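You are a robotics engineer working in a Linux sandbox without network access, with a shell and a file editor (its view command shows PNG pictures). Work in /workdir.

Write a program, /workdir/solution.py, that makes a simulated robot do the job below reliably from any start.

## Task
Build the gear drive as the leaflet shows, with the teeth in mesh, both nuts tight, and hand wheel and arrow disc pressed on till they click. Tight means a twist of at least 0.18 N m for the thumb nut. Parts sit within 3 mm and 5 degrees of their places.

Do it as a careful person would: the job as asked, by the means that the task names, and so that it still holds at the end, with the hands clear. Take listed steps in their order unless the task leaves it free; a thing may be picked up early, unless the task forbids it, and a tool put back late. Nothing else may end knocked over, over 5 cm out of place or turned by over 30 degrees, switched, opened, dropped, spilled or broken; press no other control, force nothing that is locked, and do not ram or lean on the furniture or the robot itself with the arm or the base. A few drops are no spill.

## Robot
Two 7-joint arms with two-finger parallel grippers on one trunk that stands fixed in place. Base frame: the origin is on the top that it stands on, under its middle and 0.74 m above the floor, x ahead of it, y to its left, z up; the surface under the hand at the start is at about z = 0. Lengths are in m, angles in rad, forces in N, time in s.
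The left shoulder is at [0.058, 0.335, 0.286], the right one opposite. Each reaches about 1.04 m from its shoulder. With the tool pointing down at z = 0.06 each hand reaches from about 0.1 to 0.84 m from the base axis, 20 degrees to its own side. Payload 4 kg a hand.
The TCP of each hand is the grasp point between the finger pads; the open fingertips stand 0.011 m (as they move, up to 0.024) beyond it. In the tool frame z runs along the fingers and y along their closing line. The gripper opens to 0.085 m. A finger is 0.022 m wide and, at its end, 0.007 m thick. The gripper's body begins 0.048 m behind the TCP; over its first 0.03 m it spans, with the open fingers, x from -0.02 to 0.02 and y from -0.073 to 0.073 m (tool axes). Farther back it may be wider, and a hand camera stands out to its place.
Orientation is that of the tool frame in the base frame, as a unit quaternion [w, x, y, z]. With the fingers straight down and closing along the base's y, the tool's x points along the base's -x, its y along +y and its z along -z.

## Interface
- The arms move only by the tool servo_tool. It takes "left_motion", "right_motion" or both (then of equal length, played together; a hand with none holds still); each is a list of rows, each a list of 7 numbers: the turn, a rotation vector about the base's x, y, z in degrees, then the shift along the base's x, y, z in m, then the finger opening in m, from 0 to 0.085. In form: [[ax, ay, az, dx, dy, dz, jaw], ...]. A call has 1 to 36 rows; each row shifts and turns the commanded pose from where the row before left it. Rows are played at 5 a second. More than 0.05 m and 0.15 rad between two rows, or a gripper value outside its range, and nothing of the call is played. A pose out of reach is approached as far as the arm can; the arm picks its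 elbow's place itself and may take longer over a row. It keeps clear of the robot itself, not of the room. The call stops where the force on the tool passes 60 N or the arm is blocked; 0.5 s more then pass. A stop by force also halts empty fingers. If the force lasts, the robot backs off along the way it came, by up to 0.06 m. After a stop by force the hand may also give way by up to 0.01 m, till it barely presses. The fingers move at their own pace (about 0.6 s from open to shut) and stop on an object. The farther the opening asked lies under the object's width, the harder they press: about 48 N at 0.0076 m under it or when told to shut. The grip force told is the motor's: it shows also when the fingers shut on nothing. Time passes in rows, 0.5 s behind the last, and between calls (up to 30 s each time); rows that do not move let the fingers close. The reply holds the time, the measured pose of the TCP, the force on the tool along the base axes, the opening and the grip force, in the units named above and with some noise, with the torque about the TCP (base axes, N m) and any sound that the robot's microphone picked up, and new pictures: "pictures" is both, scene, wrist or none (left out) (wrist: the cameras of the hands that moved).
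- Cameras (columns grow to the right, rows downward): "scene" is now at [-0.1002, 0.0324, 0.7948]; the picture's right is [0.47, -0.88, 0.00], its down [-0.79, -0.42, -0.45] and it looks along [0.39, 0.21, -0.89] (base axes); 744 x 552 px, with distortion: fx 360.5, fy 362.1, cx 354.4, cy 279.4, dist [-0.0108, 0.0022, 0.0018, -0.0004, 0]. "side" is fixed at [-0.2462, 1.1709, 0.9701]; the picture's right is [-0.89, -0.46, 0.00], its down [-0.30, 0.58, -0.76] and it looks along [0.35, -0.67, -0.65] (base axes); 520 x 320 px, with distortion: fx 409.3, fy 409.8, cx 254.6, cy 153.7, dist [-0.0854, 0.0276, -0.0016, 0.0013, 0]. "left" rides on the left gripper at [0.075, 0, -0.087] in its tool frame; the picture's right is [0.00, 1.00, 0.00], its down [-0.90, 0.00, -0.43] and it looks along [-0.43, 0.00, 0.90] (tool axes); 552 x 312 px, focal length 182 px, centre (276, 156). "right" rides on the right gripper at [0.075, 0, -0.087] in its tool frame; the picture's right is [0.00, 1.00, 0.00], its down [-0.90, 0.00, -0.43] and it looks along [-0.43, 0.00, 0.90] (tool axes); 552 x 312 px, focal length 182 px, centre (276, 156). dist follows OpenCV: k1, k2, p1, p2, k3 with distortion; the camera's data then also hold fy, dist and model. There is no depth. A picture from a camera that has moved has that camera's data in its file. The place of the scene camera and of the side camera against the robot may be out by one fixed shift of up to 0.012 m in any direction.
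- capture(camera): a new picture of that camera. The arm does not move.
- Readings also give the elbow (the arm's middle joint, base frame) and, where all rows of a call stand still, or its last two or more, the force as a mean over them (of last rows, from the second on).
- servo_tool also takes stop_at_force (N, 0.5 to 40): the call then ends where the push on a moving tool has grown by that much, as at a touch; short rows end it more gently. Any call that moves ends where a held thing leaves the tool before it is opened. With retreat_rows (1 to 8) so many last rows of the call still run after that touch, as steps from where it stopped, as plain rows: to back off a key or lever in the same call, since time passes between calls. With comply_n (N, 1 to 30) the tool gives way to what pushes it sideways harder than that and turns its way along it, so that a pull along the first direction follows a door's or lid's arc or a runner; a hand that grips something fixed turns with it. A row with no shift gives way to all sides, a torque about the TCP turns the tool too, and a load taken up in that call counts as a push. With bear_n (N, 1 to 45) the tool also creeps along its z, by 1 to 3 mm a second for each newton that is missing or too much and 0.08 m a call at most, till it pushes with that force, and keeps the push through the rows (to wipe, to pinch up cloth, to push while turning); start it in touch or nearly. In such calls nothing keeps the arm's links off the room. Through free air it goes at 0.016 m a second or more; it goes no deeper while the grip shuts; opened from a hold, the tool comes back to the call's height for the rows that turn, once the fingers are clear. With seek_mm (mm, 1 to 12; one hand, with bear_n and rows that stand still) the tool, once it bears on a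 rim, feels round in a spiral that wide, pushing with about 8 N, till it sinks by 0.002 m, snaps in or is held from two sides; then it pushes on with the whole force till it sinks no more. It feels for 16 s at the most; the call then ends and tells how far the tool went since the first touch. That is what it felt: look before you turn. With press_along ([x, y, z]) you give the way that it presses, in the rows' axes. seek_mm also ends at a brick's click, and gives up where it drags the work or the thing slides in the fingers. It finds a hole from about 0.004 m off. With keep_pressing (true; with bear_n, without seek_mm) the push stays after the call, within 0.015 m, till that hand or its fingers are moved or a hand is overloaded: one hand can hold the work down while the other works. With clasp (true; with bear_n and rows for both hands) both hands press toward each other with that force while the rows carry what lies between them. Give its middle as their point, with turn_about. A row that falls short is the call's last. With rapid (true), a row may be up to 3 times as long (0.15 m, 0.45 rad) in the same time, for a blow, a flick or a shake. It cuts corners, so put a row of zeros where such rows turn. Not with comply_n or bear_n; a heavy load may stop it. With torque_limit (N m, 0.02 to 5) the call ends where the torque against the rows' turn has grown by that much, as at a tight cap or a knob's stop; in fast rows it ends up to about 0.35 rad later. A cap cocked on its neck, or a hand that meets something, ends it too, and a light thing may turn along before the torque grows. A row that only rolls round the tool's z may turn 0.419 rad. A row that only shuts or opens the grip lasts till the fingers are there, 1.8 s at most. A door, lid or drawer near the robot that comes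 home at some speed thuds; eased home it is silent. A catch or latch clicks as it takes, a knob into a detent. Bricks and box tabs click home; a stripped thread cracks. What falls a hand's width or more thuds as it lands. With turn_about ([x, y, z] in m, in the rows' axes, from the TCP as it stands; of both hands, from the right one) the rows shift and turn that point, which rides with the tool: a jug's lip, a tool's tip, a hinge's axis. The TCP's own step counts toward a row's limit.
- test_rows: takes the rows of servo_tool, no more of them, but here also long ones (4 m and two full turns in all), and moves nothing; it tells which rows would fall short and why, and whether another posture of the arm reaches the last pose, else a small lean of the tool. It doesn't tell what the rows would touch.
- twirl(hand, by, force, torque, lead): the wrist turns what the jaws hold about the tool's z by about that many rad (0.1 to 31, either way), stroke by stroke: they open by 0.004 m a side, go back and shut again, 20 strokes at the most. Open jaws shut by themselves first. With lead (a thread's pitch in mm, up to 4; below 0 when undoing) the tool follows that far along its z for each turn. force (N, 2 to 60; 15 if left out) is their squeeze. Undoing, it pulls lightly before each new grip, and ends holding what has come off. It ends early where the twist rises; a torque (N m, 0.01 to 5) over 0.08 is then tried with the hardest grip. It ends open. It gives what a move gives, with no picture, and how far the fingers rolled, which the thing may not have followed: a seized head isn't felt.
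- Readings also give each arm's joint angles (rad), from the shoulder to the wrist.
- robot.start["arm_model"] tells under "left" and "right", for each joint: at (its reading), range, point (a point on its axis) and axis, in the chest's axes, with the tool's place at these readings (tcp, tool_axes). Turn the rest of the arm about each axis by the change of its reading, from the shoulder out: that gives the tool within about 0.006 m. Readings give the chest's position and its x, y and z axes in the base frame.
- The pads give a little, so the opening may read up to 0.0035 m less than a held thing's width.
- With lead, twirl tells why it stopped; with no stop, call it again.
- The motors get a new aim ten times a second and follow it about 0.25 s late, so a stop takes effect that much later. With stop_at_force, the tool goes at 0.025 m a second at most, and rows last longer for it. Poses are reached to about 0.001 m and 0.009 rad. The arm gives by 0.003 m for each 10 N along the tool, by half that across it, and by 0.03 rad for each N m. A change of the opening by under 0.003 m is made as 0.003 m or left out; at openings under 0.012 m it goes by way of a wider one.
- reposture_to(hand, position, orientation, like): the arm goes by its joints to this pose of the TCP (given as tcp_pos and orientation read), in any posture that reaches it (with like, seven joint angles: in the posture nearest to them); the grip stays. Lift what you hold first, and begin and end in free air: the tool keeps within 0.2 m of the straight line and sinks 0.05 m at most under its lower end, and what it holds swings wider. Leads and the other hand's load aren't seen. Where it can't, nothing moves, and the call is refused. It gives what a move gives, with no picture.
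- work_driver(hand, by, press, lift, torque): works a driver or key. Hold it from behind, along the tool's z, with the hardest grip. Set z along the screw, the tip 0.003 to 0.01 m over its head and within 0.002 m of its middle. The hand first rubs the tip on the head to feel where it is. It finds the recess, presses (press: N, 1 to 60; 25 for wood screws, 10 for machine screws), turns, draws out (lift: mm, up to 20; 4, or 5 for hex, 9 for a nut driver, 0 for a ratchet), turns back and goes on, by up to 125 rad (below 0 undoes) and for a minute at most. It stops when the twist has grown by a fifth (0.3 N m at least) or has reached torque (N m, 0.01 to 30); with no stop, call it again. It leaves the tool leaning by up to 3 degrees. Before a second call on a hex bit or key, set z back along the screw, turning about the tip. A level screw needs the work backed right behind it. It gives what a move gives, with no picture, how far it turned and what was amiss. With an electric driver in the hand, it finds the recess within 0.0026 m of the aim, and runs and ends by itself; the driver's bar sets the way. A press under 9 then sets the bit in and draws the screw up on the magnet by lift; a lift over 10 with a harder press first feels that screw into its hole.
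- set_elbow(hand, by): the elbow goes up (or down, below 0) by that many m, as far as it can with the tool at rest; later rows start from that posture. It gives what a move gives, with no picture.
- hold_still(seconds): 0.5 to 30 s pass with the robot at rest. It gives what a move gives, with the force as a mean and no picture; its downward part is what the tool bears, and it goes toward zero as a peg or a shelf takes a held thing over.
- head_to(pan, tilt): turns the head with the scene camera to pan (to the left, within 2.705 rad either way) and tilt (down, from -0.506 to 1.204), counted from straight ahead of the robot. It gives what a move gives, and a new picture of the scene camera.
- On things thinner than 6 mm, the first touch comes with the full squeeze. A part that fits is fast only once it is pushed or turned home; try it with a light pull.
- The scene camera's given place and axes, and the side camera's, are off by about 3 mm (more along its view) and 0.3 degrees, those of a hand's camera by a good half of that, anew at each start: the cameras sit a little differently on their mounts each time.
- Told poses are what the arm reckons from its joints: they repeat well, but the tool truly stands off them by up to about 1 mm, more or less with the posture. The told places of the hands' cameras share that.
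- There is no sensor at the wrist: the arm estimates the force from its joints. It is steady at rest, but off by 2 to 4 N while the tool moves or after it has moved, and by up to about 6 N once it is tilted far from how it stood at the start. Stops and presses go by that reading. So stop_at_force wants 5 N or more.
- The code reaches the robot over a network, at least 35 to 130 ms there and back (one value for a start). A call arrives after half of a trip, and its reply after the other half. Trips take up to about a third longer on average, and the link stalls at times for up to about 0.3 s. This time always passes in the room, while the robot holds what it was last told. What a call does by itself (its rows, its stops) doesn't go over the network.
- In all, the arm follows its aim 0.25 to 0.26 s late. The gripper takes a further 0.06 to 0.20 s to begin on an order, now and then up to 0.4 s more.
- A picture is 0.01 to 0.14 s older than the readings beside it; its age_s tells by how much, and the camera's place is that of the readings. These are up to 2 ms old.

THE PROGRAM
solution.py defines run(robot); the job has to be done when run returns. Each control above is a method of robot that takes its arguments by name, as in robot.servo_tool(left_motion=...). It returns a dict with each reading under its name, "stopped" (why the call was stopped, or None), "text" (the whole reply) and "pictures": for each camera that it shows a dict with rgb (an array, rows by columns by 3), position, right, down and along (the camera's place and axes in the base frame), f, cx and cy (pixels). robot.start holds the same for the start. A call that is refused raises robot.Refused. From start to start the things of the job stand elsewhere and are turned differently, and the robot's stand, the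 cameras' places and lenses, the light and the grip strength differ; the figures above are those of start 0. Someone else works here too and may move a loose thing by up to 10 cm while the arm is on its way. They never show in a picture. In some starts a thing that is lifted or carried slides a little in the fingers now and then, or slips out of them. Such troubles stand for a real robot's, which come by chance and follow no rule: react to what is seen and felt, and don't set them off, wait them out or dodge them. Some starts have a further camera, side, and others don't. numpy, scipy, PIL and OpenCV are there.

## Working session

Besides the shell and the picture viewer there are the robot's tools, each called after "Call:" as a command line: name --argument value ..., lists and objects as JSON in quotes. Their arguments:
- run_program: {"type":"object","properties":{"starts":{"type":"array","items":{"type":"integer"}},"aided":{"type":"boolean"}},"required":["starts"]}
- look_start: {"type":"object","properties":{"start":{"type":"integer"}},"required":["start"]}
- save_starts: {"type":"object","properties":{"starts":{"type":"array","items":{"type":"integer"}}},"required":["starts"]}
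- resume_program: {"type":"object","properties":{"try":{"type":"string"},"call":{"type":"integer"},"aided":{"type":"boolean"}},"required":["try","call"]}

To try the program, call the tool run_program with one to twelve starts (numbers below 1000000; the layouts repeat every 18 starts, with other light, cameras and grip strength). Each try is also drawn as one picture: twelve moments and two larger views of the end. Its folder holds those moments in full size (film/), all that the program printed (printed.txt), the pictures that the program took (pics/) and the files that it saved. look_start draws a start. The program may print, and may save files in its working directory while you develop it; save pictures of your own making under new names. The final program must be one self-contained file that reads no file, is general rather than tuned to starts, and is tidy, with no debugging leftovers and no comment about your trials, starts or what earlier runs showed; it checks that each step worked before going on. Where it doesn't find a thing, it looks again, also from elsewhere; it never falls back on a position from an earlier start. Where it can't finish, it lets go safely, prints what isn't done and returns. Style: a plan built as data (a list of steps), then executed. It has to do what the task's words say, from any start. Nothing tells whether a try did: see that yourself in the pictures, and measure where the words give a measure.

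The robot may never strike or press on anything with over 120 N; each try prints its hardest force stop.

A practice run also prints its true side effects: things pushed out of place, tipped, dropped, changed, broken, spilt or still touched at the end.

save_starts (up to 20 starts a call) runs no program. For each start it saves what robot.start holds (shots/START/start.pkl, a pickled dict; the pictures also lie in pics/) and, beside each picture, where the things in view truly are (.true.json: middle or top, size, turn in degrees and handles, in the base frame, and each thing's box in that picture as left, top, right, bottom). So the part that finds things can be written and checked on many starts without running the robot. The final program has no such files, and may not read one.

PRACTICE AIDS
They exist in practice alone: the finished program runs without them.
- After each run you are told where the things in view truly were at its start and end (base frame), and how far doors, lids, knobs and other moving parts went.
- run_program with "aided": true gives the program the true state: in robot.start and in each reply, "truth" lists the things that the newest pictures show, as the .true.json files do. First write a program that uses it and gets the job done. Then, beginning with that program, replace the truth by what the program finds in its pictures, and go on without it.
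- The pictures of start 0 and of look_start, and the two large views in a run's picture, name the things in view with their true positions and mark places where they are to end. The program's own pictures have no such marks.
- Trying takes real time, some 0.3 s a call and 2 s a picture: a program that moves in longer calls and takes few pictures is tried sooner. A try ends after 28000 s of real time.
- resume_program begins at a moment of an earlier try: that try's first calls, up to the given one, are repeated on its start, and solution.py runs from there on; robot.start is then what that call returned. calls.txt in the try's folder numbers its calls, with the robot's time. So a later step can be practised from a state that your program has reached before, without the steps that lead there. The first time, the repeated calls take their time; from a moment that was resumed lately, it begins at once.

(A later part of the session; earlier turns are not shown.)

Call:
run_program --starts '[2,7,41,39,29]' --aided true

```text
start 2: the program ran to its end; ended at 1896 s after 893 calls; force stops 1, the hardest at 106 N; side effects: none; picture: runs/021_start2/film.png
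truly, at the start (base frame, m): gear drive bed middle [0.28, 0.299, 0.031], turned -2.0 degrees; red pinion middle [0.415, 0.58, 0.03], turned -90.0 degrees; yellow double gear middle [0.33, 0.5, 0.015], turned -90.0 degrees; green double gear middle [0.325, 0.582, 0.015], turned -90.0 degrees; blue gear middle [0.415, 0.502, 0.02], turned -90.0 degrees; short spacer middle [0.194, 0.482, 0.005], turned 177.0 degrees; short spacer middle [0.176, 0.552, 0.005], turned -79.0 degrees; tall spacer middle [0.081, 0.496, 0.01], turned -170.0 degrees; bridge bar middle [0.345, -0.046, 0.016], turned 0.0 degrees; thumb nut middle [0.109, 0.054, 0.008], turned 137.0 degrees; thumb nut middle [0.248, 0.091, 0.014], turned 163.0 degrees; orange hand wheel middle [0.437, 0.059, 0.02], turned -49.0 degrees; black arrow disc middle [0.333, 0.045, 0.011], turned -90.0 degrees; gear tray middle [0.33, 0.54, 0.006], turned -90.0 degrees; fittings tray middle [0.345, 0.01, 0.007], turned -90.0 degrees; gear drive leaflet middle [0.602, 0.266, 0.133], turned -89.0 degrees
truly, at the end (base frame, m): gear drive bed middle [0.282, 0.298, 0.031], turned -2.0 degrees; red pinion middle [0.222, 0.3, 0.037], turned 1.0 degrees; yellow double gear middle [0.262, 0.299, 0.022], turned -2.0 degrees; green double gear middle [0.302, 0.297, 0.032], turned 51.0 degrees; blue gear middle [0.342, 0.295, 0.047], turned 164.0 degrees; short spacer middle [0.302, 0.297, 0.017], turned 171.0 degrees; short spacer middle [0.262, 0.298, 0.036], turned 177.0 degrees; tall spacer middle [0.341, 0.295, 0.022], turned 96.0 degrees; bridge bar middle [0.282, 0.298, 0.046], turned -2.0 degrees; thumb nut middle [0.392, 0.293, 0.056], turned 25.0 degrees; thumb nut middle [0.172, 0.302, 0.056], turned 164.0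 degrees; orange hand wheel middle [0.222, 0.3, 0.067], turned -2.0 degrees; black arrow disc middle [0.342, 0.295, 0.058], turned -3.0 degrees; teal t-shirt middle [0.292, 0.838, 0.044], its own corners (two of the hem, then the upper outer ends) [[0.198, 0.83, 0.003], [0.302, 0.856, 0.002], [0.212, 0.711, 0.007], [0.223, 0.897, 0.001]], the middle of its top edge [0.402, 0.806, 0.005], 12% lying open; gear tray middle [0.329, 0.54, 0.006], turned -90.0 degrees
the left arm was stopped on its way (stopped in row 27 (left hand): the force on the tool passed its limit at 106 N (the readings are from after the stop); the commanded pose is now the measured one)
the left arm cannot get there
the tall spacer is not where it was
the left arm cannot get there
0 left

start 7: the program crashed; ended at 383 s after 199 calls; force stops 0; side effects: gd tall is still touched; picture: runs/021_start7/film.png
truly, at the start (base frame, m): gear drive bed middle [0.253, 0.032, 0.031], turned -174.0 degrees; red pinion middle [0.365, 0.28, 0.03], turned -90.0 degrees; yellow double gear middle [0.28, 0.2, 0.015], turned -90.0 degrees; green double gear middle [0.275, 0.282, 0.015], turned -90.0 degrees; blue gear middle [0.365, 0.202, 0.02], turned -90.0 degrees; short spacer middle [0.142, 0.276, 0.005], turned -31.0 degrees; short spacer middle [0.028, 0.203, 0.005], turned -151.0 degrees; tall spacer middle [0.181, 0.215, 0.015], turned 31.0 degrees; bridge bar middle [0.295, -0.346, 0.016], turned 0.0 degrees; thumb nut middle [0.055, -0.22, 0.008], turned 81.0 degrees; thumb nut middle [0.185, -0.261, 0.013], turned 94.0 degrees; orange hand wheel middle [0.39, -0.275, 0.02], turned 113.0 degrees; black arrow disc middle [0.301, -0.286, 0.011], turned -54.0 degrees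; gear drive leaflet middle [0.529, 0.031, 0.133], turned -90.0 degrees; fittings tray middle [0.295, -0.29, 0.007], turned -90.0 degrees; gear tray middle [0.28, 0.24, 0.006], turned -90.0 degrees
truly, at the end (base frame, m): 
the right arm cannot get there
the right arm was stopped on its way (stopped in row 3 (right hand): the held thing left the tool; the commanded pose is now the measured one)
the left arm cannot get there
Traceback (most recent call last):
  File "solution.py", line 1670, in run
    try: _run(_Robot(robot))
         ~~~~^^^^^^^^^^^^^^^
  File "solution.py", line 1700, in _run
    p = _tip(job, arm, step, np.array([-80, -70]) * DEG, {RED: 0.04, TALL: 0.02, SHORT: 0.02, NUT: 0.025}.get(step.part, 0.035))
  File "solution.py", line 1679, in _tip
    i, yaws, tilt = combinations(range(len(spots)), YAWS, tilts)
    ^^^^^^^^^^^^^
ValueError: not enough values to unpack (expected 3, got 0)

start 41: the program ran to its end; ended at 1090 s after 541 calls; force stops 0; side effects: gd short0 on the floor; picture: runs/021_start41/film.png
truly, at the start (base frame, m): gear drive bed middle [0.264, 0.044, 0.031], turned -170.0 degrees; red pinion middle [0.415, 0.28, 0.03], turned -90.0 degrees; yellow double gear middle [0.33, 0.2, 0.015], turned -90.0 degrees; green double gear middle [0.325, 0.282, 0.015], turned -90.0 degrees; blue gear middle [0.415, 0.202, 0.02], turned -90.0 degrees; short spacer middle [0.196, 0.204, 0.005], turned -15.0 degrees; short spacer middle [0.113, 0.222, 0.005], turned -145.0 degrees; tall spacer middle [0.159, 0.193, 0.01], turned -89.0 degrees; bridge bar middle [0.345, -0.346, 0.016], turned 0.0 degrees; thumb nut middle [0.229, -0.222, 0.013], turned -54.0 degrees; thumb nut middle [0.143, -0.338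, 0.008], turned -99.0 degrees; orange hand wheel middle [0.443, -0.224, 0.02], turned -60.0 degrees; black arrow disc middle [0.299, -0.22, 0.011], turned -41.0 degrees; gear drive leaflet middle [0.602, -0.055, 0.133], turned -91.0 degrees; gear tray middle [0.33, 0.24, 0.006], turned -90.0 degrees; fittings tray middle [0.345, -0.29, 0.007], turned -90.0 degrees
truly, at the end (base frame, m): 
the left arm was stopped on its way (stopped in row 20 (left hand): the held thing left the tool; the commanded pose is now the measured one)
the right arm cannot get there
the right arm cannot get there
mount the red pinion at -60 mm: the fingers met something beside the red pinion
mount the red pinion at -60 mm: the fingers met something beside the red pinion
mount the short spacer at -20 mm: the fingers met something beside the short spacer
mount the short spacer at -20 mm: the fingers met something beside the short spacer
mount the short spacer at -20 mm: the fingers met something beside the short spacer
mount the short spacer at -20 mm: the fingers met something beside the short spacer
mount the short spacer at -20 mm: the fingers met something beside the short spacer
mount the short spacer at -20 mm: the fingers met something beside the short spacer
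mount the short spacer at -20 mm: the fingers met something beside the short spacer
mount the short spacer at -20 mm: the fingers met something beside the short spacer
12 left

start 39: the program ran to its end; ended at 1847 s after 801 calls; force stops 0; side effects: none; picture: runs/021_start39/film.png
truly, at the start (base frame, m): gear drive bed middle [0.247, 0.044, 0.031], turned -171.0 degrees; red pinion middle [0.415, 0.28, 0.03], turned -90.0 degrees; yellow double gear middle [0.33, 0.2, 0.015], turned -90.0 degrees; green double gear middle [0.325, 0.282, 0.015], turned -90.0 degrees; blue gear middle [0.415, 0.202, 0.02], turned -90.0 degrees; short spacer middle [0.158, 0.168, 0.005], turned 147.0 degrees; short spacer middle [0.235, 0.211, 0.01], turned 39.0 degrees; tall spacer middle [0.127, 0.238, 0.01], turned -151.0 degrees; bridge bar middle [0.345, -0.346, 0.016], turned 0.0 degrees; thumb nut middle [0.09, -0.208, 0.008], turned 119.0 degrees; thumb nut middle [0.194, -0.204, 0.01], turned 78.0 degrees; orange hand wheel middle [0.417, -0.275, 0.02], turned 69.0 degrees; black arrow disc middle [0.32, -0.221, 0.011], turned -113.0 degrees; gear drive leaflet middle [0.59, 0.046, 0.133], turned -91.0 degrees; gear tray middle [0.33, 0.24, 0.006], turned -90.0 degrees; fittings tray middle [0.345, -0.29, 0.007], turned -90.0 degrees
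truly, at the end (base frame, m): gear drive bed middle [0.247, 0.044, 0.031], turned -171.0 degrees; red pinion middle [0.307, 0.053, 0.037], turned -142.0 degrees; yellow double gear middle [0.267, 0.046, 0.022], turned -45.0 degrees; green double gear middle [0.227, 0.041, 0.032], turned -175.0 degrees; blue gear middle [0.188, 0.035, 0.047], turned -61.0 degrees; short spacer middle [0.227, 0.04, 0.017], turned 174.0 degrees; short spacer middle [0.267, 0.047, 0.036], turned -102.0 degrees; tall spacer middle [0.188, 0.034, 0.022], turned 123.0 degrees; bridge bar middle [0.247, 0.044, 0.046], turned 9.0 degrees; thumb nut middle [0.356, 0.061, 0.056], turned -83.0 degrees; thumb nut middle [0.139, 0.027, 0.056], turned 142.0 degrees; orange hand wheel middle [0.307, 0.053, 0.067], turned -172.0 degrees; black arrow disc middle [0.188, 0.035, 0.058], turned -172.0 degrees; teal t-shirt middle [0.292, 0.538, 0.044], its own corners (two of the hem, then the upper outer ends) [[0.198, 0.53, 0.003], [0.302, 0.556, 0.002], [0.211, 0.407, 0.011], [0.223, 0.597, 0.001]], the middle of its top edge [0.402, 0.506, 0.005], 12% lying open
the arrow disc is not where it was
mount the tall spacer at +60 mm: the tall spacer is not where it was
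mount the tall spacer at +60 mm: the tall spacer is not where it was
0 left

start 29: the program ran to its end; ended at 3630 s after 778 calls; force stops 1, the hardest at 60 N; side effects: none; picture: runs/021_start29/film.png
truly, at the start (base frame, m): gear drive bed middle [0.271, 0.047, 0.031], turned 0.0 degrees; red pinion middle [0.415, 0.38, 0.03], turned -90.0 degrees; yellow double gear middle [0.33, 0.3, 0.015], turned -90.0 degrees; green double gear middle [0.325, 0.382, 0.015], turned -90.0 degrees; blue gear middle [0.415, 0.302, 0.02], turned -90.0 degrees; short spacer middle [0.232, 0.316, 0.01], turned -9.0 degrees; short spacer middle [0.172, 0.38, 0.005], turned -118.0 degrees; tall spacer middle [0.111, 0.271, 0.01], turned -83.0 degrees; bridge bar middle [0.345, -0.246, 0.016], turned 0.0 degrees; thumb nut middle [0.131, -0.152, 0.008], turned -109.0 degrees; thumb nut middle [0.085, -0.207, 0.008], turned -52.0 degrees; orange hand wheel middle [0.425, -0.155, 0.02], turned -90.0 degrees; black arrow disc middle [0.302, -0.151, 0.011], turned -82.0 degrees; gear drive leaflet middle [0.595, 0.08, 0.133], turned -90.0 degrees; gear tray middle [0.33, 0.34, 0.006], turned -90.0 degrees; fittings tray middle [0.345, -0.19, 0.007], turned -90.0 degrees
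truly, at the end (base frame, m): gear drive bed middle [0.271, 0.046, 0.031], turned -1.0 degrees; red pinion middle [0.211, 0.047, 0.037], turned 90.0 degrees; yellow double gear middle [0.251, 0.047, 0.022], turned -108.0 degrees; green double gear middle [0.291, 0.046, 0.032], turned -79.0 degrees; blue gear middle [0.314, -0.333, 0.013], turned 173.0 degrees; short spacer middle [0.291, 0.046, 0.017], turned -4.0 degrees; short spacer middle [0.251, 0.046, 0.036], turned -154.0 degrees; tall spacer middle [0.331, 0.046, 0.022], turned 7.0 degrees; bridge bar middle [0.346, -0.245, 0.016], turned 0.0 degrees; thumb nut middle [0.446, 0.172, 0.008], turned 151.0 degrees; thumb nut middle [0.085, -0.207, 0.008], turned -52.0 degrees; orange hand wheel middle [0.175, 0.173, 0.008], turned -93.0 degrees; black arrow disc middle [0.585, -0.227, 0.006], turned 135.0 degrees; teal t-shirt middle [0.292, 0.638, 0.044], its own corners (two of the hem, then the upper outer ends) [[0.198, 0.63, 0.003], [0.302, 0.656, 0.002], [0.211, 0.509, 0.012], [0.223, 0.697, 0.001]], the middle of its top edge [0.402, 0.606, 0.005], 12% lying open
the left arm cannot get there
the right arm was stopped on its way (stopped in row 31 (right hand): the force on the tool passed its limit at 60 N (the readings are from after the stop); the commanded pose is now the measured one)
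mount the green double gear at +20 mm: the green double gear is not where it was
mount the blue gear at +60 mm: the blue gear is nowhere to be seen
mount the blue gear at +60 mm: the blue gear is nowhere to be seen
mount the blue gear at +60 mm: the blue gear is nowhere to be seen
mount the blue gear at +60 mm: the blue gear is nowhere to be seen
mount the blue gear at +60 mm: the blue gear is nowhere to be seen
mount the blue gear at +60 mm: the blue gear is nowhere to be seen
mount the blue gear at +60 mm: the blue gear is nowhere to be seen
mount the blue gear at +60 mm: the blue gear is nowhere to be seen
10 left
```

```bash
cd /workdir && cat dev/tr.py && grep -B8 -A3 "passed its limit" runs/021_start2/log.txt | cut -c1-190; grep -B6 -A3 "passed its limit" runs/021_start29/log.txt | cut -c1-190
```

```text
import sys,pickle,glob,numpy as np
np.set_printoptions(precision=2, suppress=True, linewidth=200)
T=pickle.load(open(glob.glob(f'/workdir/runs/{sys.argv[1]}/trace.pkl')[0],'rb'))
a,b=int(sys.argv[2]),int(sys.argv[3]); m=int(sys.argv[4]) if len(sys.argv)>4 else 0
for c,t,arm,n,opt,aim,tool,q,st,F in T:
    if a<=c<=b and n>=m: print(c,int(t),arm[0],n,np.int32(tool[:3]*1000),np.int32(np.degrees(tool[3:])),'q',np.array(q),(st or '')[:40])
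[  309 c178 p46]    grip [10.9  0.  23.6] [10.8 -0.1 23.6] w 0.0536 share 0.61
[  311 c179 p46]    no route left [0.3 0.5 0.1 1.6 0.8] [ 0.2  0.4  0.   2.5 -1.2]
[  311 c179 p46]    no route left [0.3 0.5 0.1 1.6 0.8] [ 0.4  0.4  0.   4.1 -1.2]
[  311 c179 p46]    no route left [0.3 0.5 0.1 1.6 0.8] [ 0.2  0.2  0.   1.6 -1.2]
[  311 c179 p46]    no route left [0.3 0.5 0.1 1.6 0.8] [ 0.3  0.2  0.   1.9 -1.2]
[  311 c179 p46]    no route left [0.3 0.5 0.1 1.6 0.8] [ 0.3  0.4  0.   4.4 -1.2]
[  311 c179 p46]    no route left [0.3 0.5 0.1 1.6 0.8] [ 0.3  0.4  0.   2.8 -1.4]
[  321 c181 p46]    no route left [ 0.2  0.7  0.3 -1.9 -0. ] [ 0.2  0.4  0.   2.5 -1.2]
the left arm was stopped on its way (stopped in row 27 (left hand): the force on the tool passed its limit at 106 N (the readings are from after the stop); the commanded pose is now the meas
[  328 c183 p46] == mount the red pinion at -60 mm
[  330 c184 p46]    elbow left [1.471, 1.223, 1.264, 2.477, 0.744, -0.026, -2.379]
[  340 c187 p46]    at left [259.  174.9  59.4] [180.3  45. ] cost 0.66 room 0.035
[  406 c244 p55]    at right [128.9 256.2  60.9] [144.  30.] cost 3.47 room 0.035
[  406 c245 p56]    again [ 1.2 -0.8] share 0.74
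[  406 c245 p56]    resting level 0.0 flat 0.76 free 0.77 lean 0.5 [-0.   0.1 -0.2]
[  406 c245 p56]    vs truth [-1.2 -0.9 -0.9] spin -0.0 lean 0/0 foot 0.0
[  411 c248 p57]    grip [10.3  0.  29.9] [10.5  0.2 29.8] w 0.0179 share 0.68
[  413 c249 p57]    no route right [0.1 0.3 0.1 2.5 0.5] [ 0.3  0.2  0.   3.1 -1.4]
the right arm was stopped on its way (stopped in row 31 (right hand): the force on the tool passed its limit at 60 N (the readings are from after the stop); the commanded pose is now the mea
[  421 c251 p57] == mount the short spacer at +20 mm
[  422 c252 p57]    elbow right [-0.038, 1.595, -1.447, 1.59, 0.482, 0.684, 1.29]
[  432 c255 p57]    at right [ 80.8 125.2  66.1] [180.1  29.9] cost 0.23 room 0.035
```

```bash
cd /workdir && awk '/BUILD/{c=1} c' runs/021_start39/log.txt | grep -E "==|attitude|another|grip \[|^mount|heard" | awk '/attitude/{printf " {%s %s %s}", $(NF-6), $(NF-2), $NF; next} /grip \[/{printf " G(%s,%s)", $(NF-2), $NF; next} /another/{printf " ;\n    "; next} /==/{printf "\n%s\n    ", $0; next} {printf " <%s>", $0}' | cut -c1-200
```

```text
[  384 c204 p52] == mount the short spacer at +20 mm
     {0 0.79 0.1} {90 0.47 0.9} G(0.0176,0.43)
[  444 c226 p58] == mount the tall spacer at +60 mm
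     {1 0.42 -3.3} {90 0.26 -3.4} <mount the tall spacer at +60 mm: the tall spacer is not where it was>
[  500 c242 p61] == mount the tall spacer at +60 mm
     {1 0.30 2.1} {90 0.59 5.3} <mount the tall spacer at +60 mm: the tall spacer is not where it was>
[  526 c255 p64] == mount the tall spacer at +60 mm
     {0 0.22 2.2} {91 0.55 0.1} G(0.0179,0.50) ;
     {2 0.78 0.8} {91 0.36 -0.6} G(0.0179,0.74)
[  599 c298 p75] == mount the red pinion at -60 mm
     {0 0.23 0.7} {108 0.56 0.5} G(0.0147,0.46) ;
     {1 0.53 -0.5} {107 0.20 -1.1} G(0.0147,0.41)
[  698 c340 p86] == mount the yellow double gear at -20 mm
     {1 0.29 0.1} {89 0.21 -2.8} {180 0.85 -0.4} G(0.0541,0.57) ;
     {0 0.80 -0.6} {89 0.32 -2.0} {180 0.75 -10.6} G(0.0538,0.73)
[  819 c386 p97] == mount the short spacer at -20 mm
     {0 0.76 -1.7} {90 0.46 -2.2} G(0.0179,0.44)
[  876 c408 p103] == mount the green double gear at +20 mm
     {1 0.28 -0.9} {91 0.19 -6.5} {180 0.78 -0.6} G(0.0541,0.72) ;
     {1 0.64 0.0} {92 0.28 -1.1} {177 0.37 -1.9} G(0.0538,0.57)
[  986 c451 p114] == mount the blue gear at +60 mm
     {0 0.27 -0.5} {90 0.23 0.8} {139 0.77 -0.7} G(0.0538,0.53) ;
     {0 0.72 -0.1} {89 0.22 -2.4} {139 0.33 -2.3} G(0.0538,0.67)
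[ 1113 c495 p125] == mount the bridge bar at +0 mm
     G(0.0259,0.77)
[ 1169 c516 p130] == mount the thumb nut at -110 mm
     {1 0.73 -3.0} {90 0.34 -1.6} {179 0.64 0.3} G(0.0256,0.24)
[ 1224 c537 p136] == tighten the thumb nut at -110 mm
    
[ 1355 c597 p138] == mount the thumb nut at +110 mm
     {1 0.45 0.1} {89 0.36 -5.5} {179 0.33 1.4} G(0.0256,0.56) ;
     {0 0.69 0.5} {90 0.39 -3.5} {179 0.42 3.9} G(0.0259,0.73)
[ 1462 c642 p149] == tighten the thumb nut at +110 mm
     ;
     ;
     ;
     ;
     ;
     ;
     ;
    
[ 1596 c713 p151] == mount the hand wheel at -60 mm
     {1 0.37 3.5} {91 0.17 -2.1} {152 0.72 -1.9} G(0.0477,0.59) ;
     {1 0.71 -1.1} {90 0.21 -2.0} {155 0.50 -11.4} G(0.048,0.69)
[ 1724 c757 p162] == press the hand wheel at -60 mm
     <[ 1728 c760 p162]    heard snap>
[ 1729 c762 p163] == mount the arrow disc at +60 mm
     {1 0.73 6.2} {89 0.25 8.5} {179 0.70 5.9} G(0.0416,0.74)
[ 1832 c793 p170] == press the arrow disc at +60 mm
     <[ 1836 c796 p170]    heard snap>
```

```bash
cd /workdir && ls dev dev/src && wc -l dev/src/* && cat dev/src/10_head.py dev/src/20_plan.py
```

```text
dev:
base.py
build.py
ed.py
fing.py
instr.py
layouts.pkl
mont.py
rv.py
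show.py
sm.sh
src
synth.py
tip.py
tr.py
track.py
u.py

dev/src:
10_head.py
20_plan.py
30_vision.py
35_arm.py
40_job.py
  249 dev/src/10_head.py
   49 dev/src/20_plan.py
  361 dev/src/30_vision.py
  318 dev/src/35_arm.py
  654 dev/src/40_job.py
 1631 total
"""Builds the gear drive of the leaflet: PLAN lists the steps and Job carries them out.

Lengths are in metres and angles in radians, except in the tables of the kit (millimetres).
A frame is a 4 x 4 matrix. A tool pose is (x, y, z, yaw, tilt): the fingers close across the
heading `yaw` and point down, swung toward that heading by `tilt`.
"""
import itertools
from contextlib import suppress
from dataclasses import dataclass

import cv2
import numpy as np
from scipy.spatial.transform import Rotation

MM = 0.001
DEG = np.pi / 180
TURN = 2 * np.pi


class Setback(Exception):
    """An attempt at a step did not work; the step may be tried again."""


class OutOfReach(Setback):
    """The arm has no way to any of the poses that would do."""


# ---------------------------------------------------------------- geometry

def wrap(angle, period=TURN):
    return (angle + period / 2) % period - period / 2


def length(vectors):
    return np.linalg.norm(vectors, axis=-1)


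def unit(vectors):
    return vectors / (length(vectors)[..., None] + 1e-12)


def frame(x=0.0, y=0.0, z=0.0, yaw=0.0, pitch=0.0):
    """The frame at a point, turned about z and then about its own y. Takes arrays too."""
    x, y, z, yaw, pitch = np.broadcast_arrays(x, y, z, yaw, pitch)
    cy, sy, cp, sp, o = np.cos(yaw), np.sin(yaw), np.cos(pitch), np.sin(pitch), 0.0 * x
    cells = [cy * cp, -sy, cy * sp, x, sy * cp, cy, sy * sp, y, -sp, o, cp, z, o, o, o, o + 1]
    return np.stack(cells, -1).reshape(x.shape + (4, 4))


def nudge(values):
    """The frame shifted by the first three values and turned by the rotation vector after them."""
    moved = frame(*values[:3])
    moved[:3, :3] = Rotation.from_rotvec(values[3:6]).as_matrix()
    return moved


def between(start, end, shares):
    """Frames on the straight way from one frame to another."""
    gap = within(start, end)
    values = np.r_[gap[:3, 3], Rotation.from_matrix(gap[:3, :3]).as_rotvec()]
    return np.array([start @ nudge(share * values) for share in shares])


def apart(one, other):
    """The distance and the angle between two frames."""
    gap = within(one, other)
    return np.array([length(gap[:3, 3]), Rotation.from_matrix(gap[:3, :3]).magnitude()])


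def carry(frames, points):
    """Points given in a frame (or in each of many), told in the frame outside."""
    turned = np.asarray(points, float) @ np.swapaxes(frames[..., :3, :3], -1, -2)
    return turned + (frames[:3, 3] if frames.ndim == 2 else frames[..., None, :3, 3])


def within(outer, inner):
    """The frame `inner` as seen from the frame `outer`."""
    return np.linalg.inv(outer) @ inner


def yaw_of(place):
    return np.arctan2(place[1, 0] - place[0, 1], place[0, 0] + place[1, 1])


def combinations(*choices):
    """Every way to choose one of each, as one array for each choice."""
    return np.array(list(itertools.product(*choices)), float).T


def lean_of(place):
    return np.arccos(np.clip(place[2, 2], -1, 1))


def has_fallen(place):
    return lean_of(place) > 45 * DEG


# ---------------------------------------------------------------- the kit

class Prism:
    """An upright prism over an outline; a clockwise outline is a hole, a flat one a marking."""

    def __init__(self, outline, low, high, radius=0.0):
        self.outline = np.array(outline, float) * MM
        self.low, self.high, self.radius = low * MM, high * MM, radius * MM
        self.solid = high > low and cv2.contourArea(np.float32(outline), True) > 0

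    def samples(self):
        """Points along the outline and the normals there, away from the material."""
        points, normals = [], []
        for a, b in zip(self.outline, np.roll(self.outline, -1, 0)):
            count = max(1, round(np.sqrt(length(b - a) / MM) * 3 - 3))
            for share in (np.arange(count) + 1) / (count + 1):
                points.append(a + share * (b - a))
                normals.append(unit(np.array([b[1] - a[1], a[0] - b[0]])))
        return np.array(points), np.array(normals)


def cylinder(radius, low, high, x=0.0, way=1):
    angles = way * np.linspace(0, TURN, 4 * round(4 + radius / 2), endpoint=False)
    return Prism(np.c_[x + radius * np.cos(angles), radius * np.sin(angles)], low, high, radius)


def hole(radius, low, high, x=0.0):
    return cylinder(radius, low, high, x, way=-1)


def box(x0, x1, y0, y1, low, high):
    return Prism([(x0, y0), (x1, y0), (x1, y1), (x0, y1)], low, high)


def toothed(teeth, low, high):
    """A gear wheel. On its x axis the small one has a tooth and the large one a gap."""
    flank = [(-3.0, 1.9), (0.0, 1.6), (2.2, 0.6)]
    tooth = np.array([1.25 * teeth + r - 1j * w for r, w in flank]
                     + [1.25 * teeth + r + 1j * w for r, w in flank[::-1]])
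    angles = (np.arange(teeth) + (0.5 if teeth == LARGE else 0)) * TURN / teeth
    outline = (np.exp(1j * angles)[:, None] * tooth).ravel()
    return Prism(np.c_[outline.real, outline.imag], low, high)


class Shape:
    """A part made of prisms, its origin in the middle of its foot."""

    CELL, BEVEL = 0.25 * MM, 0.6 * MM

    def __init__(self, name, colour, prisms, width=0, tips=(0, 0), symmetry=0, waist=0, leans=()):
        self.name, self.colour, self.prisms = name, colour, prisms
        self.width = width * MM                # where the fingers take it
        self.tips = np.array(tips) * MM        # lowest and highest place for the fingertips
        self.symmetry = symmetry * DEG         # the turn after which it looks alike; 0 if round
        self.waist = waist * MM                # where along its axis to take it if it has fallen over
        self.height = max(prism.high for prism in prisms)
        self.radius = max(length(prism.outline).max() for prism in prisms)
        self.top = self.relief((p, p.high if p.solid else p.low) for p in sorted(prisms, key=lambda p: p.high))
        self.bottom = self.relief((p, p.low) for p in sorted(prisms, key=lambda p: -p.low))
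        rims = []
        for prism in prisms:
            points, normals = prism.samples()
            one = np.ones(len(points))
            for z, other in sorted({(prism.low, prism.high), (prism.high, prism.low)}):
                inset = np.sign(other - z) * self.BEVEL if prism.solid and prism.radius else 0
                rims.append(np.c_[points, (z + inset) * one, normals, 0 * one, (other - z) * one])
        self.rims = np.vstack(rims)
        fallen = [frame(pitch=lean * DEG) @ frame(z=-self.height / 2) for lean in leans]
        self.rests = [frame()] + [frame(z=-self.lowest(way)) @ way for way in fallen]    # upright first

    def lowest(self, place):
        return carry(place, self.rims[:, :3])[..., 2].min(-1)

    def relief(self, layers):
        """A map of heights, painted with (prism, height) pairs one over the other."""
        heights = np.zeros((2 * int(self.radius / self.CELL) + 9,) * 2, np.float32)
        for prism, height in layers:
            cv2.fillPoly(heights, [np.int32(np.round(prism.outline / self.CELL)) + len(heights) // 2], height)
        return heights

    def contains(self, points):
        cells = np.round(points[..., :2] / self.CELL).astype(int) + len(self.top) // 2
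        column, row = np.moveaxis(cells.clip(0, len(self.top) - 1), -1, 0)
        return (self.bottom[row, column] < points[..., 2]) & (points[..., 2] < self.top[row, column])

    def edges(self, eye, focal):
        """The edge points that a camera at `eye` can make out, and the edges' directions there."""
        points, normals, wall = self.rims[:, :3], self.rims[:, 3:6], self.rims[:, 6]
        facing = (unit(eye - points) * normals).sum(1)
        wall_pixels = np.abs(wall) * facing * focal / length(eye - points)
        keep = np.where(wall * (eye[2] - points[:, 2]) > 0, facing > 0, (wall_pixels <= 0) | (wall_pixels > 3.5))
        points, normals = points[keep], normals[keep]
        ways = np.cross([0, 0, 1], normals)
        for prism in self.prisms:
            centre = prism.outline.mean(0)
            away = eye[:2] - centre
            if prism.solid and prism.radius and length(away) > prism.radius + 0.2 * abs(eye[2]):
                heights = np.arange(prism.low + 1.5 * MM, prism.high - MM, 2 * MM)
                for side in (-1, 1):
                    angle = np.arctan2(away[1], away[0]) + side * np.arccos(prism.radius / length(away))
                    out = np.tile([np.cos(angle), np.sin(angle), 0], (len(heights), 1))
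                    points = np.vstack([points, np.c_[centre + prism.radius * out[:, :2], heights]])
                    normals = np.vstack([normals, out])
                    ways = np.vstack([ways, 0 * out + [0, 0, 1]])
        steps = np.arange(1, 60, 1.5)[:, None, None] * MM
        hidden = self.contains(points + 0.5 * MM * normals + steps * unit(eye - points)).any(0)
        return points[~hidden], ways[~hidden]

    def faces(self, place):
        """The faces of the part standing at `place`: together they cover its silhouette."""
        for prism in self.prisms:
            if prism.solid:
                one = np.ones(len(prism.outline))
                low, high = (carry(place, np.c_[prism.outline, z * one]) for z in (prism.low, prism.high))
                yield np.stack([low, high])
                yield np.stack([low, high, np.roll(high, 1, 0), np.roll(low, 1, 0)], 1)


TRAY, RIM = 5 * MM, 13 * MM                        # heights of a tray's floor and of its rim
SMALL, LARGE = 12, 20                              # numbers of teeth
SHAFTS = {-60: 35.5, -20: 52, 20: 52, 60: 45.5}    # place along the bed: height
POSTS = (-110, 110)
LEAFLET, LEAN = (0.19, 0.21, 0.265), 30 * DEG      # its depth, half width and height; how it leans back

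PINS = Shape("shafts and posts", "grey", [cylinder(2.8, 12, top, x) for x, top in SHAFTS.items()]
             + [cylinder(8, 10, 43, x) for x in POSTS] + [cylinder(2.8, 43, 61, x) for x in POSTS])
BED = Shape("bed", "grey", [box(-129.5, 129.5, -44.6, 44.6, 0, 9.5)]
            + [box(x - 23.5, x + 23.5, -29.7, -24.8, 10, 10) for x in (-60, 60)]
            + [cylinder(8, 10, 12, x) for x in SHAFTS] + PINS.prisms)
SHORT = Shape("short spacer", "white", [cylinder(9, 0, 10), hole(3.1, 0, 10)],
              width=18, tips=(1.5, 7.5), waist=5, leans=[90])
TALL = Shape("tall spacer", "black", [cylinder(8.8, 0.3, 19.7), hole(3.1, 0, 20)],
             width=18, tips=(4, 14), waist=10, leans=[90])
RED = Shape("red pinion", "red", [toothed(SMALL, 0, 9), hole(3.3, 0, 9), cylinder(7.5, 9, 40), cylinder(4.5, 40, 49)],
            width=15, tips=(17, 25), symmetry=30, waist=29, leans=[107])
YELLOW, GREEN = (Shape(colour + " double gear", colour, [toothed(LARGE, 0, 9), toothed(SMALL, 9, 19), hole(3.3, 0, 19)],
                       width=54, tips=(1.5, 4), symmetry=90, waist=4.5, leans=[90, 180])
                 for colour in ("yellow", "green"))
BLUE = Shape("blue gear", "blue", [toothed(LARGE, 0, 9), hole(3.3, 0, 9), cylinder(7.5, 9, 20), cylinder(4.5, 20, 29)],
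             width=54, tips=(1.5, 4), symmetry=18, waist=4.5, leans=[90, 138])
BAR = Shape("bridge bar", "white", [box(-123, 123, -13, 13, 0, 6)]
            + [hole(3.65, 0, 6, x) for x in (-110, -20, 20, 110)] + [hole(8, 0, 6, x) for x in (-60, 60)],
            width=26, tips=(-0.5, 1), symmetry=180)
NUT = Shape("thumb nut", "black", [cylinder(13, 4, 14.6), cylinder(7.5, 0, 4), hole(3.1, 0, 15)],
            width=26, tips=(4, 10), waist=9.5, leans=[90, 180])
WHEEL = Shape("hand wheel", "orange", [cylinder(24, 0, 12), hole(4.7, 0, 12), cylinder(4, 12, 30, 17)],
              width=48, tips=(2, 7), symmetry=360, waist=6, leans=[90, -154])
DISC = Shape("arrow disc", "black",
             [cylinder(20.9, 0.6, 11.2), hole(4.7, 0, 11.7), Prism([(-6.5, 6), (6.5, 6), (0, 20)], 12.1, 12.1)],
             width=42, tips=(2, 7), symmetry=360, waist=6, leans=[90, 180])


# ---------------------------------------------------------------- the plan

@dataclass(frozen=True)
class Step:
    action: str             # the method of Job that does it
    part: Shape
    x: float                # the part's place along the bed, from TURN to SLOW
    z: float                # the height of its foot afterwards
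    entry: float = 61       # the height of the tip of what it slides onto
    meshes: Shape = None    # the gear whose teeth it meets

    def seat(self, spin=0.0):
        """The part's frame in the bed's."""
        return frame(self.x * MM, 0, self.z * MM, spin)

    @property
    def mounting(self):
        """The step that puts this step's part on."""
        return next(step for step in PLAN if (step.part, step.x) == (self.part, self.x))

    def __str__(self):
        return f"{self.action} the {self.part.name} at {self.x:+} mm"


PLAN = [
    Step("mount", SHORT, 20, 12, SHAFTS[20]),
    Step("mount", TALL, 60, 12, SHAFTS[60]),
    Step("mount", RED, -60, 12, SHAFTS[-60]),
    Step("mount", YELLOW, -20, 12, SHAFTS[-20], meshes=RED),
    Step("mount", SHORT, -20, 31, SHAFTS[-20]),
    Step("mount", GREEN, 20, 22, SHAFTS[20], meshes=YELLOW),
    Step("mount", BLUE, 60, 32, SHAFTS[60], meshes=GREEN),
    Step("mount", BAR, 0, 43),
    Step("mount", NUT, -110, 55),
    Step("tighten", NUT, -110, 49),
    Step("mount", NUT, 110, 55),
    Step("tighten", NUT, 110, 49),
    Step("mount", WHEEL, -60, 53.3),
    Step("press", WHEEL, -60, 52),
    Step("mount", DISC, 60, 53.3),
    Step("press", DISC, 60, 52),
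]
PITCH = 1 * MM      # of the studs' thread
TIGHT = 0.27        # N m, half as much again as is asked
ATTEMPTS = 8        # at each step
GROPING = [(0, 0), (1.1, 0), (-1.1, 0), (0.55, 0.95), (0.55, -0.95), (-0.55, 0.95), (-0.55, -0.95),
           (2.1, 0), (-2.1, 0)]     # mm, where to try in turn if a part does not go on
```

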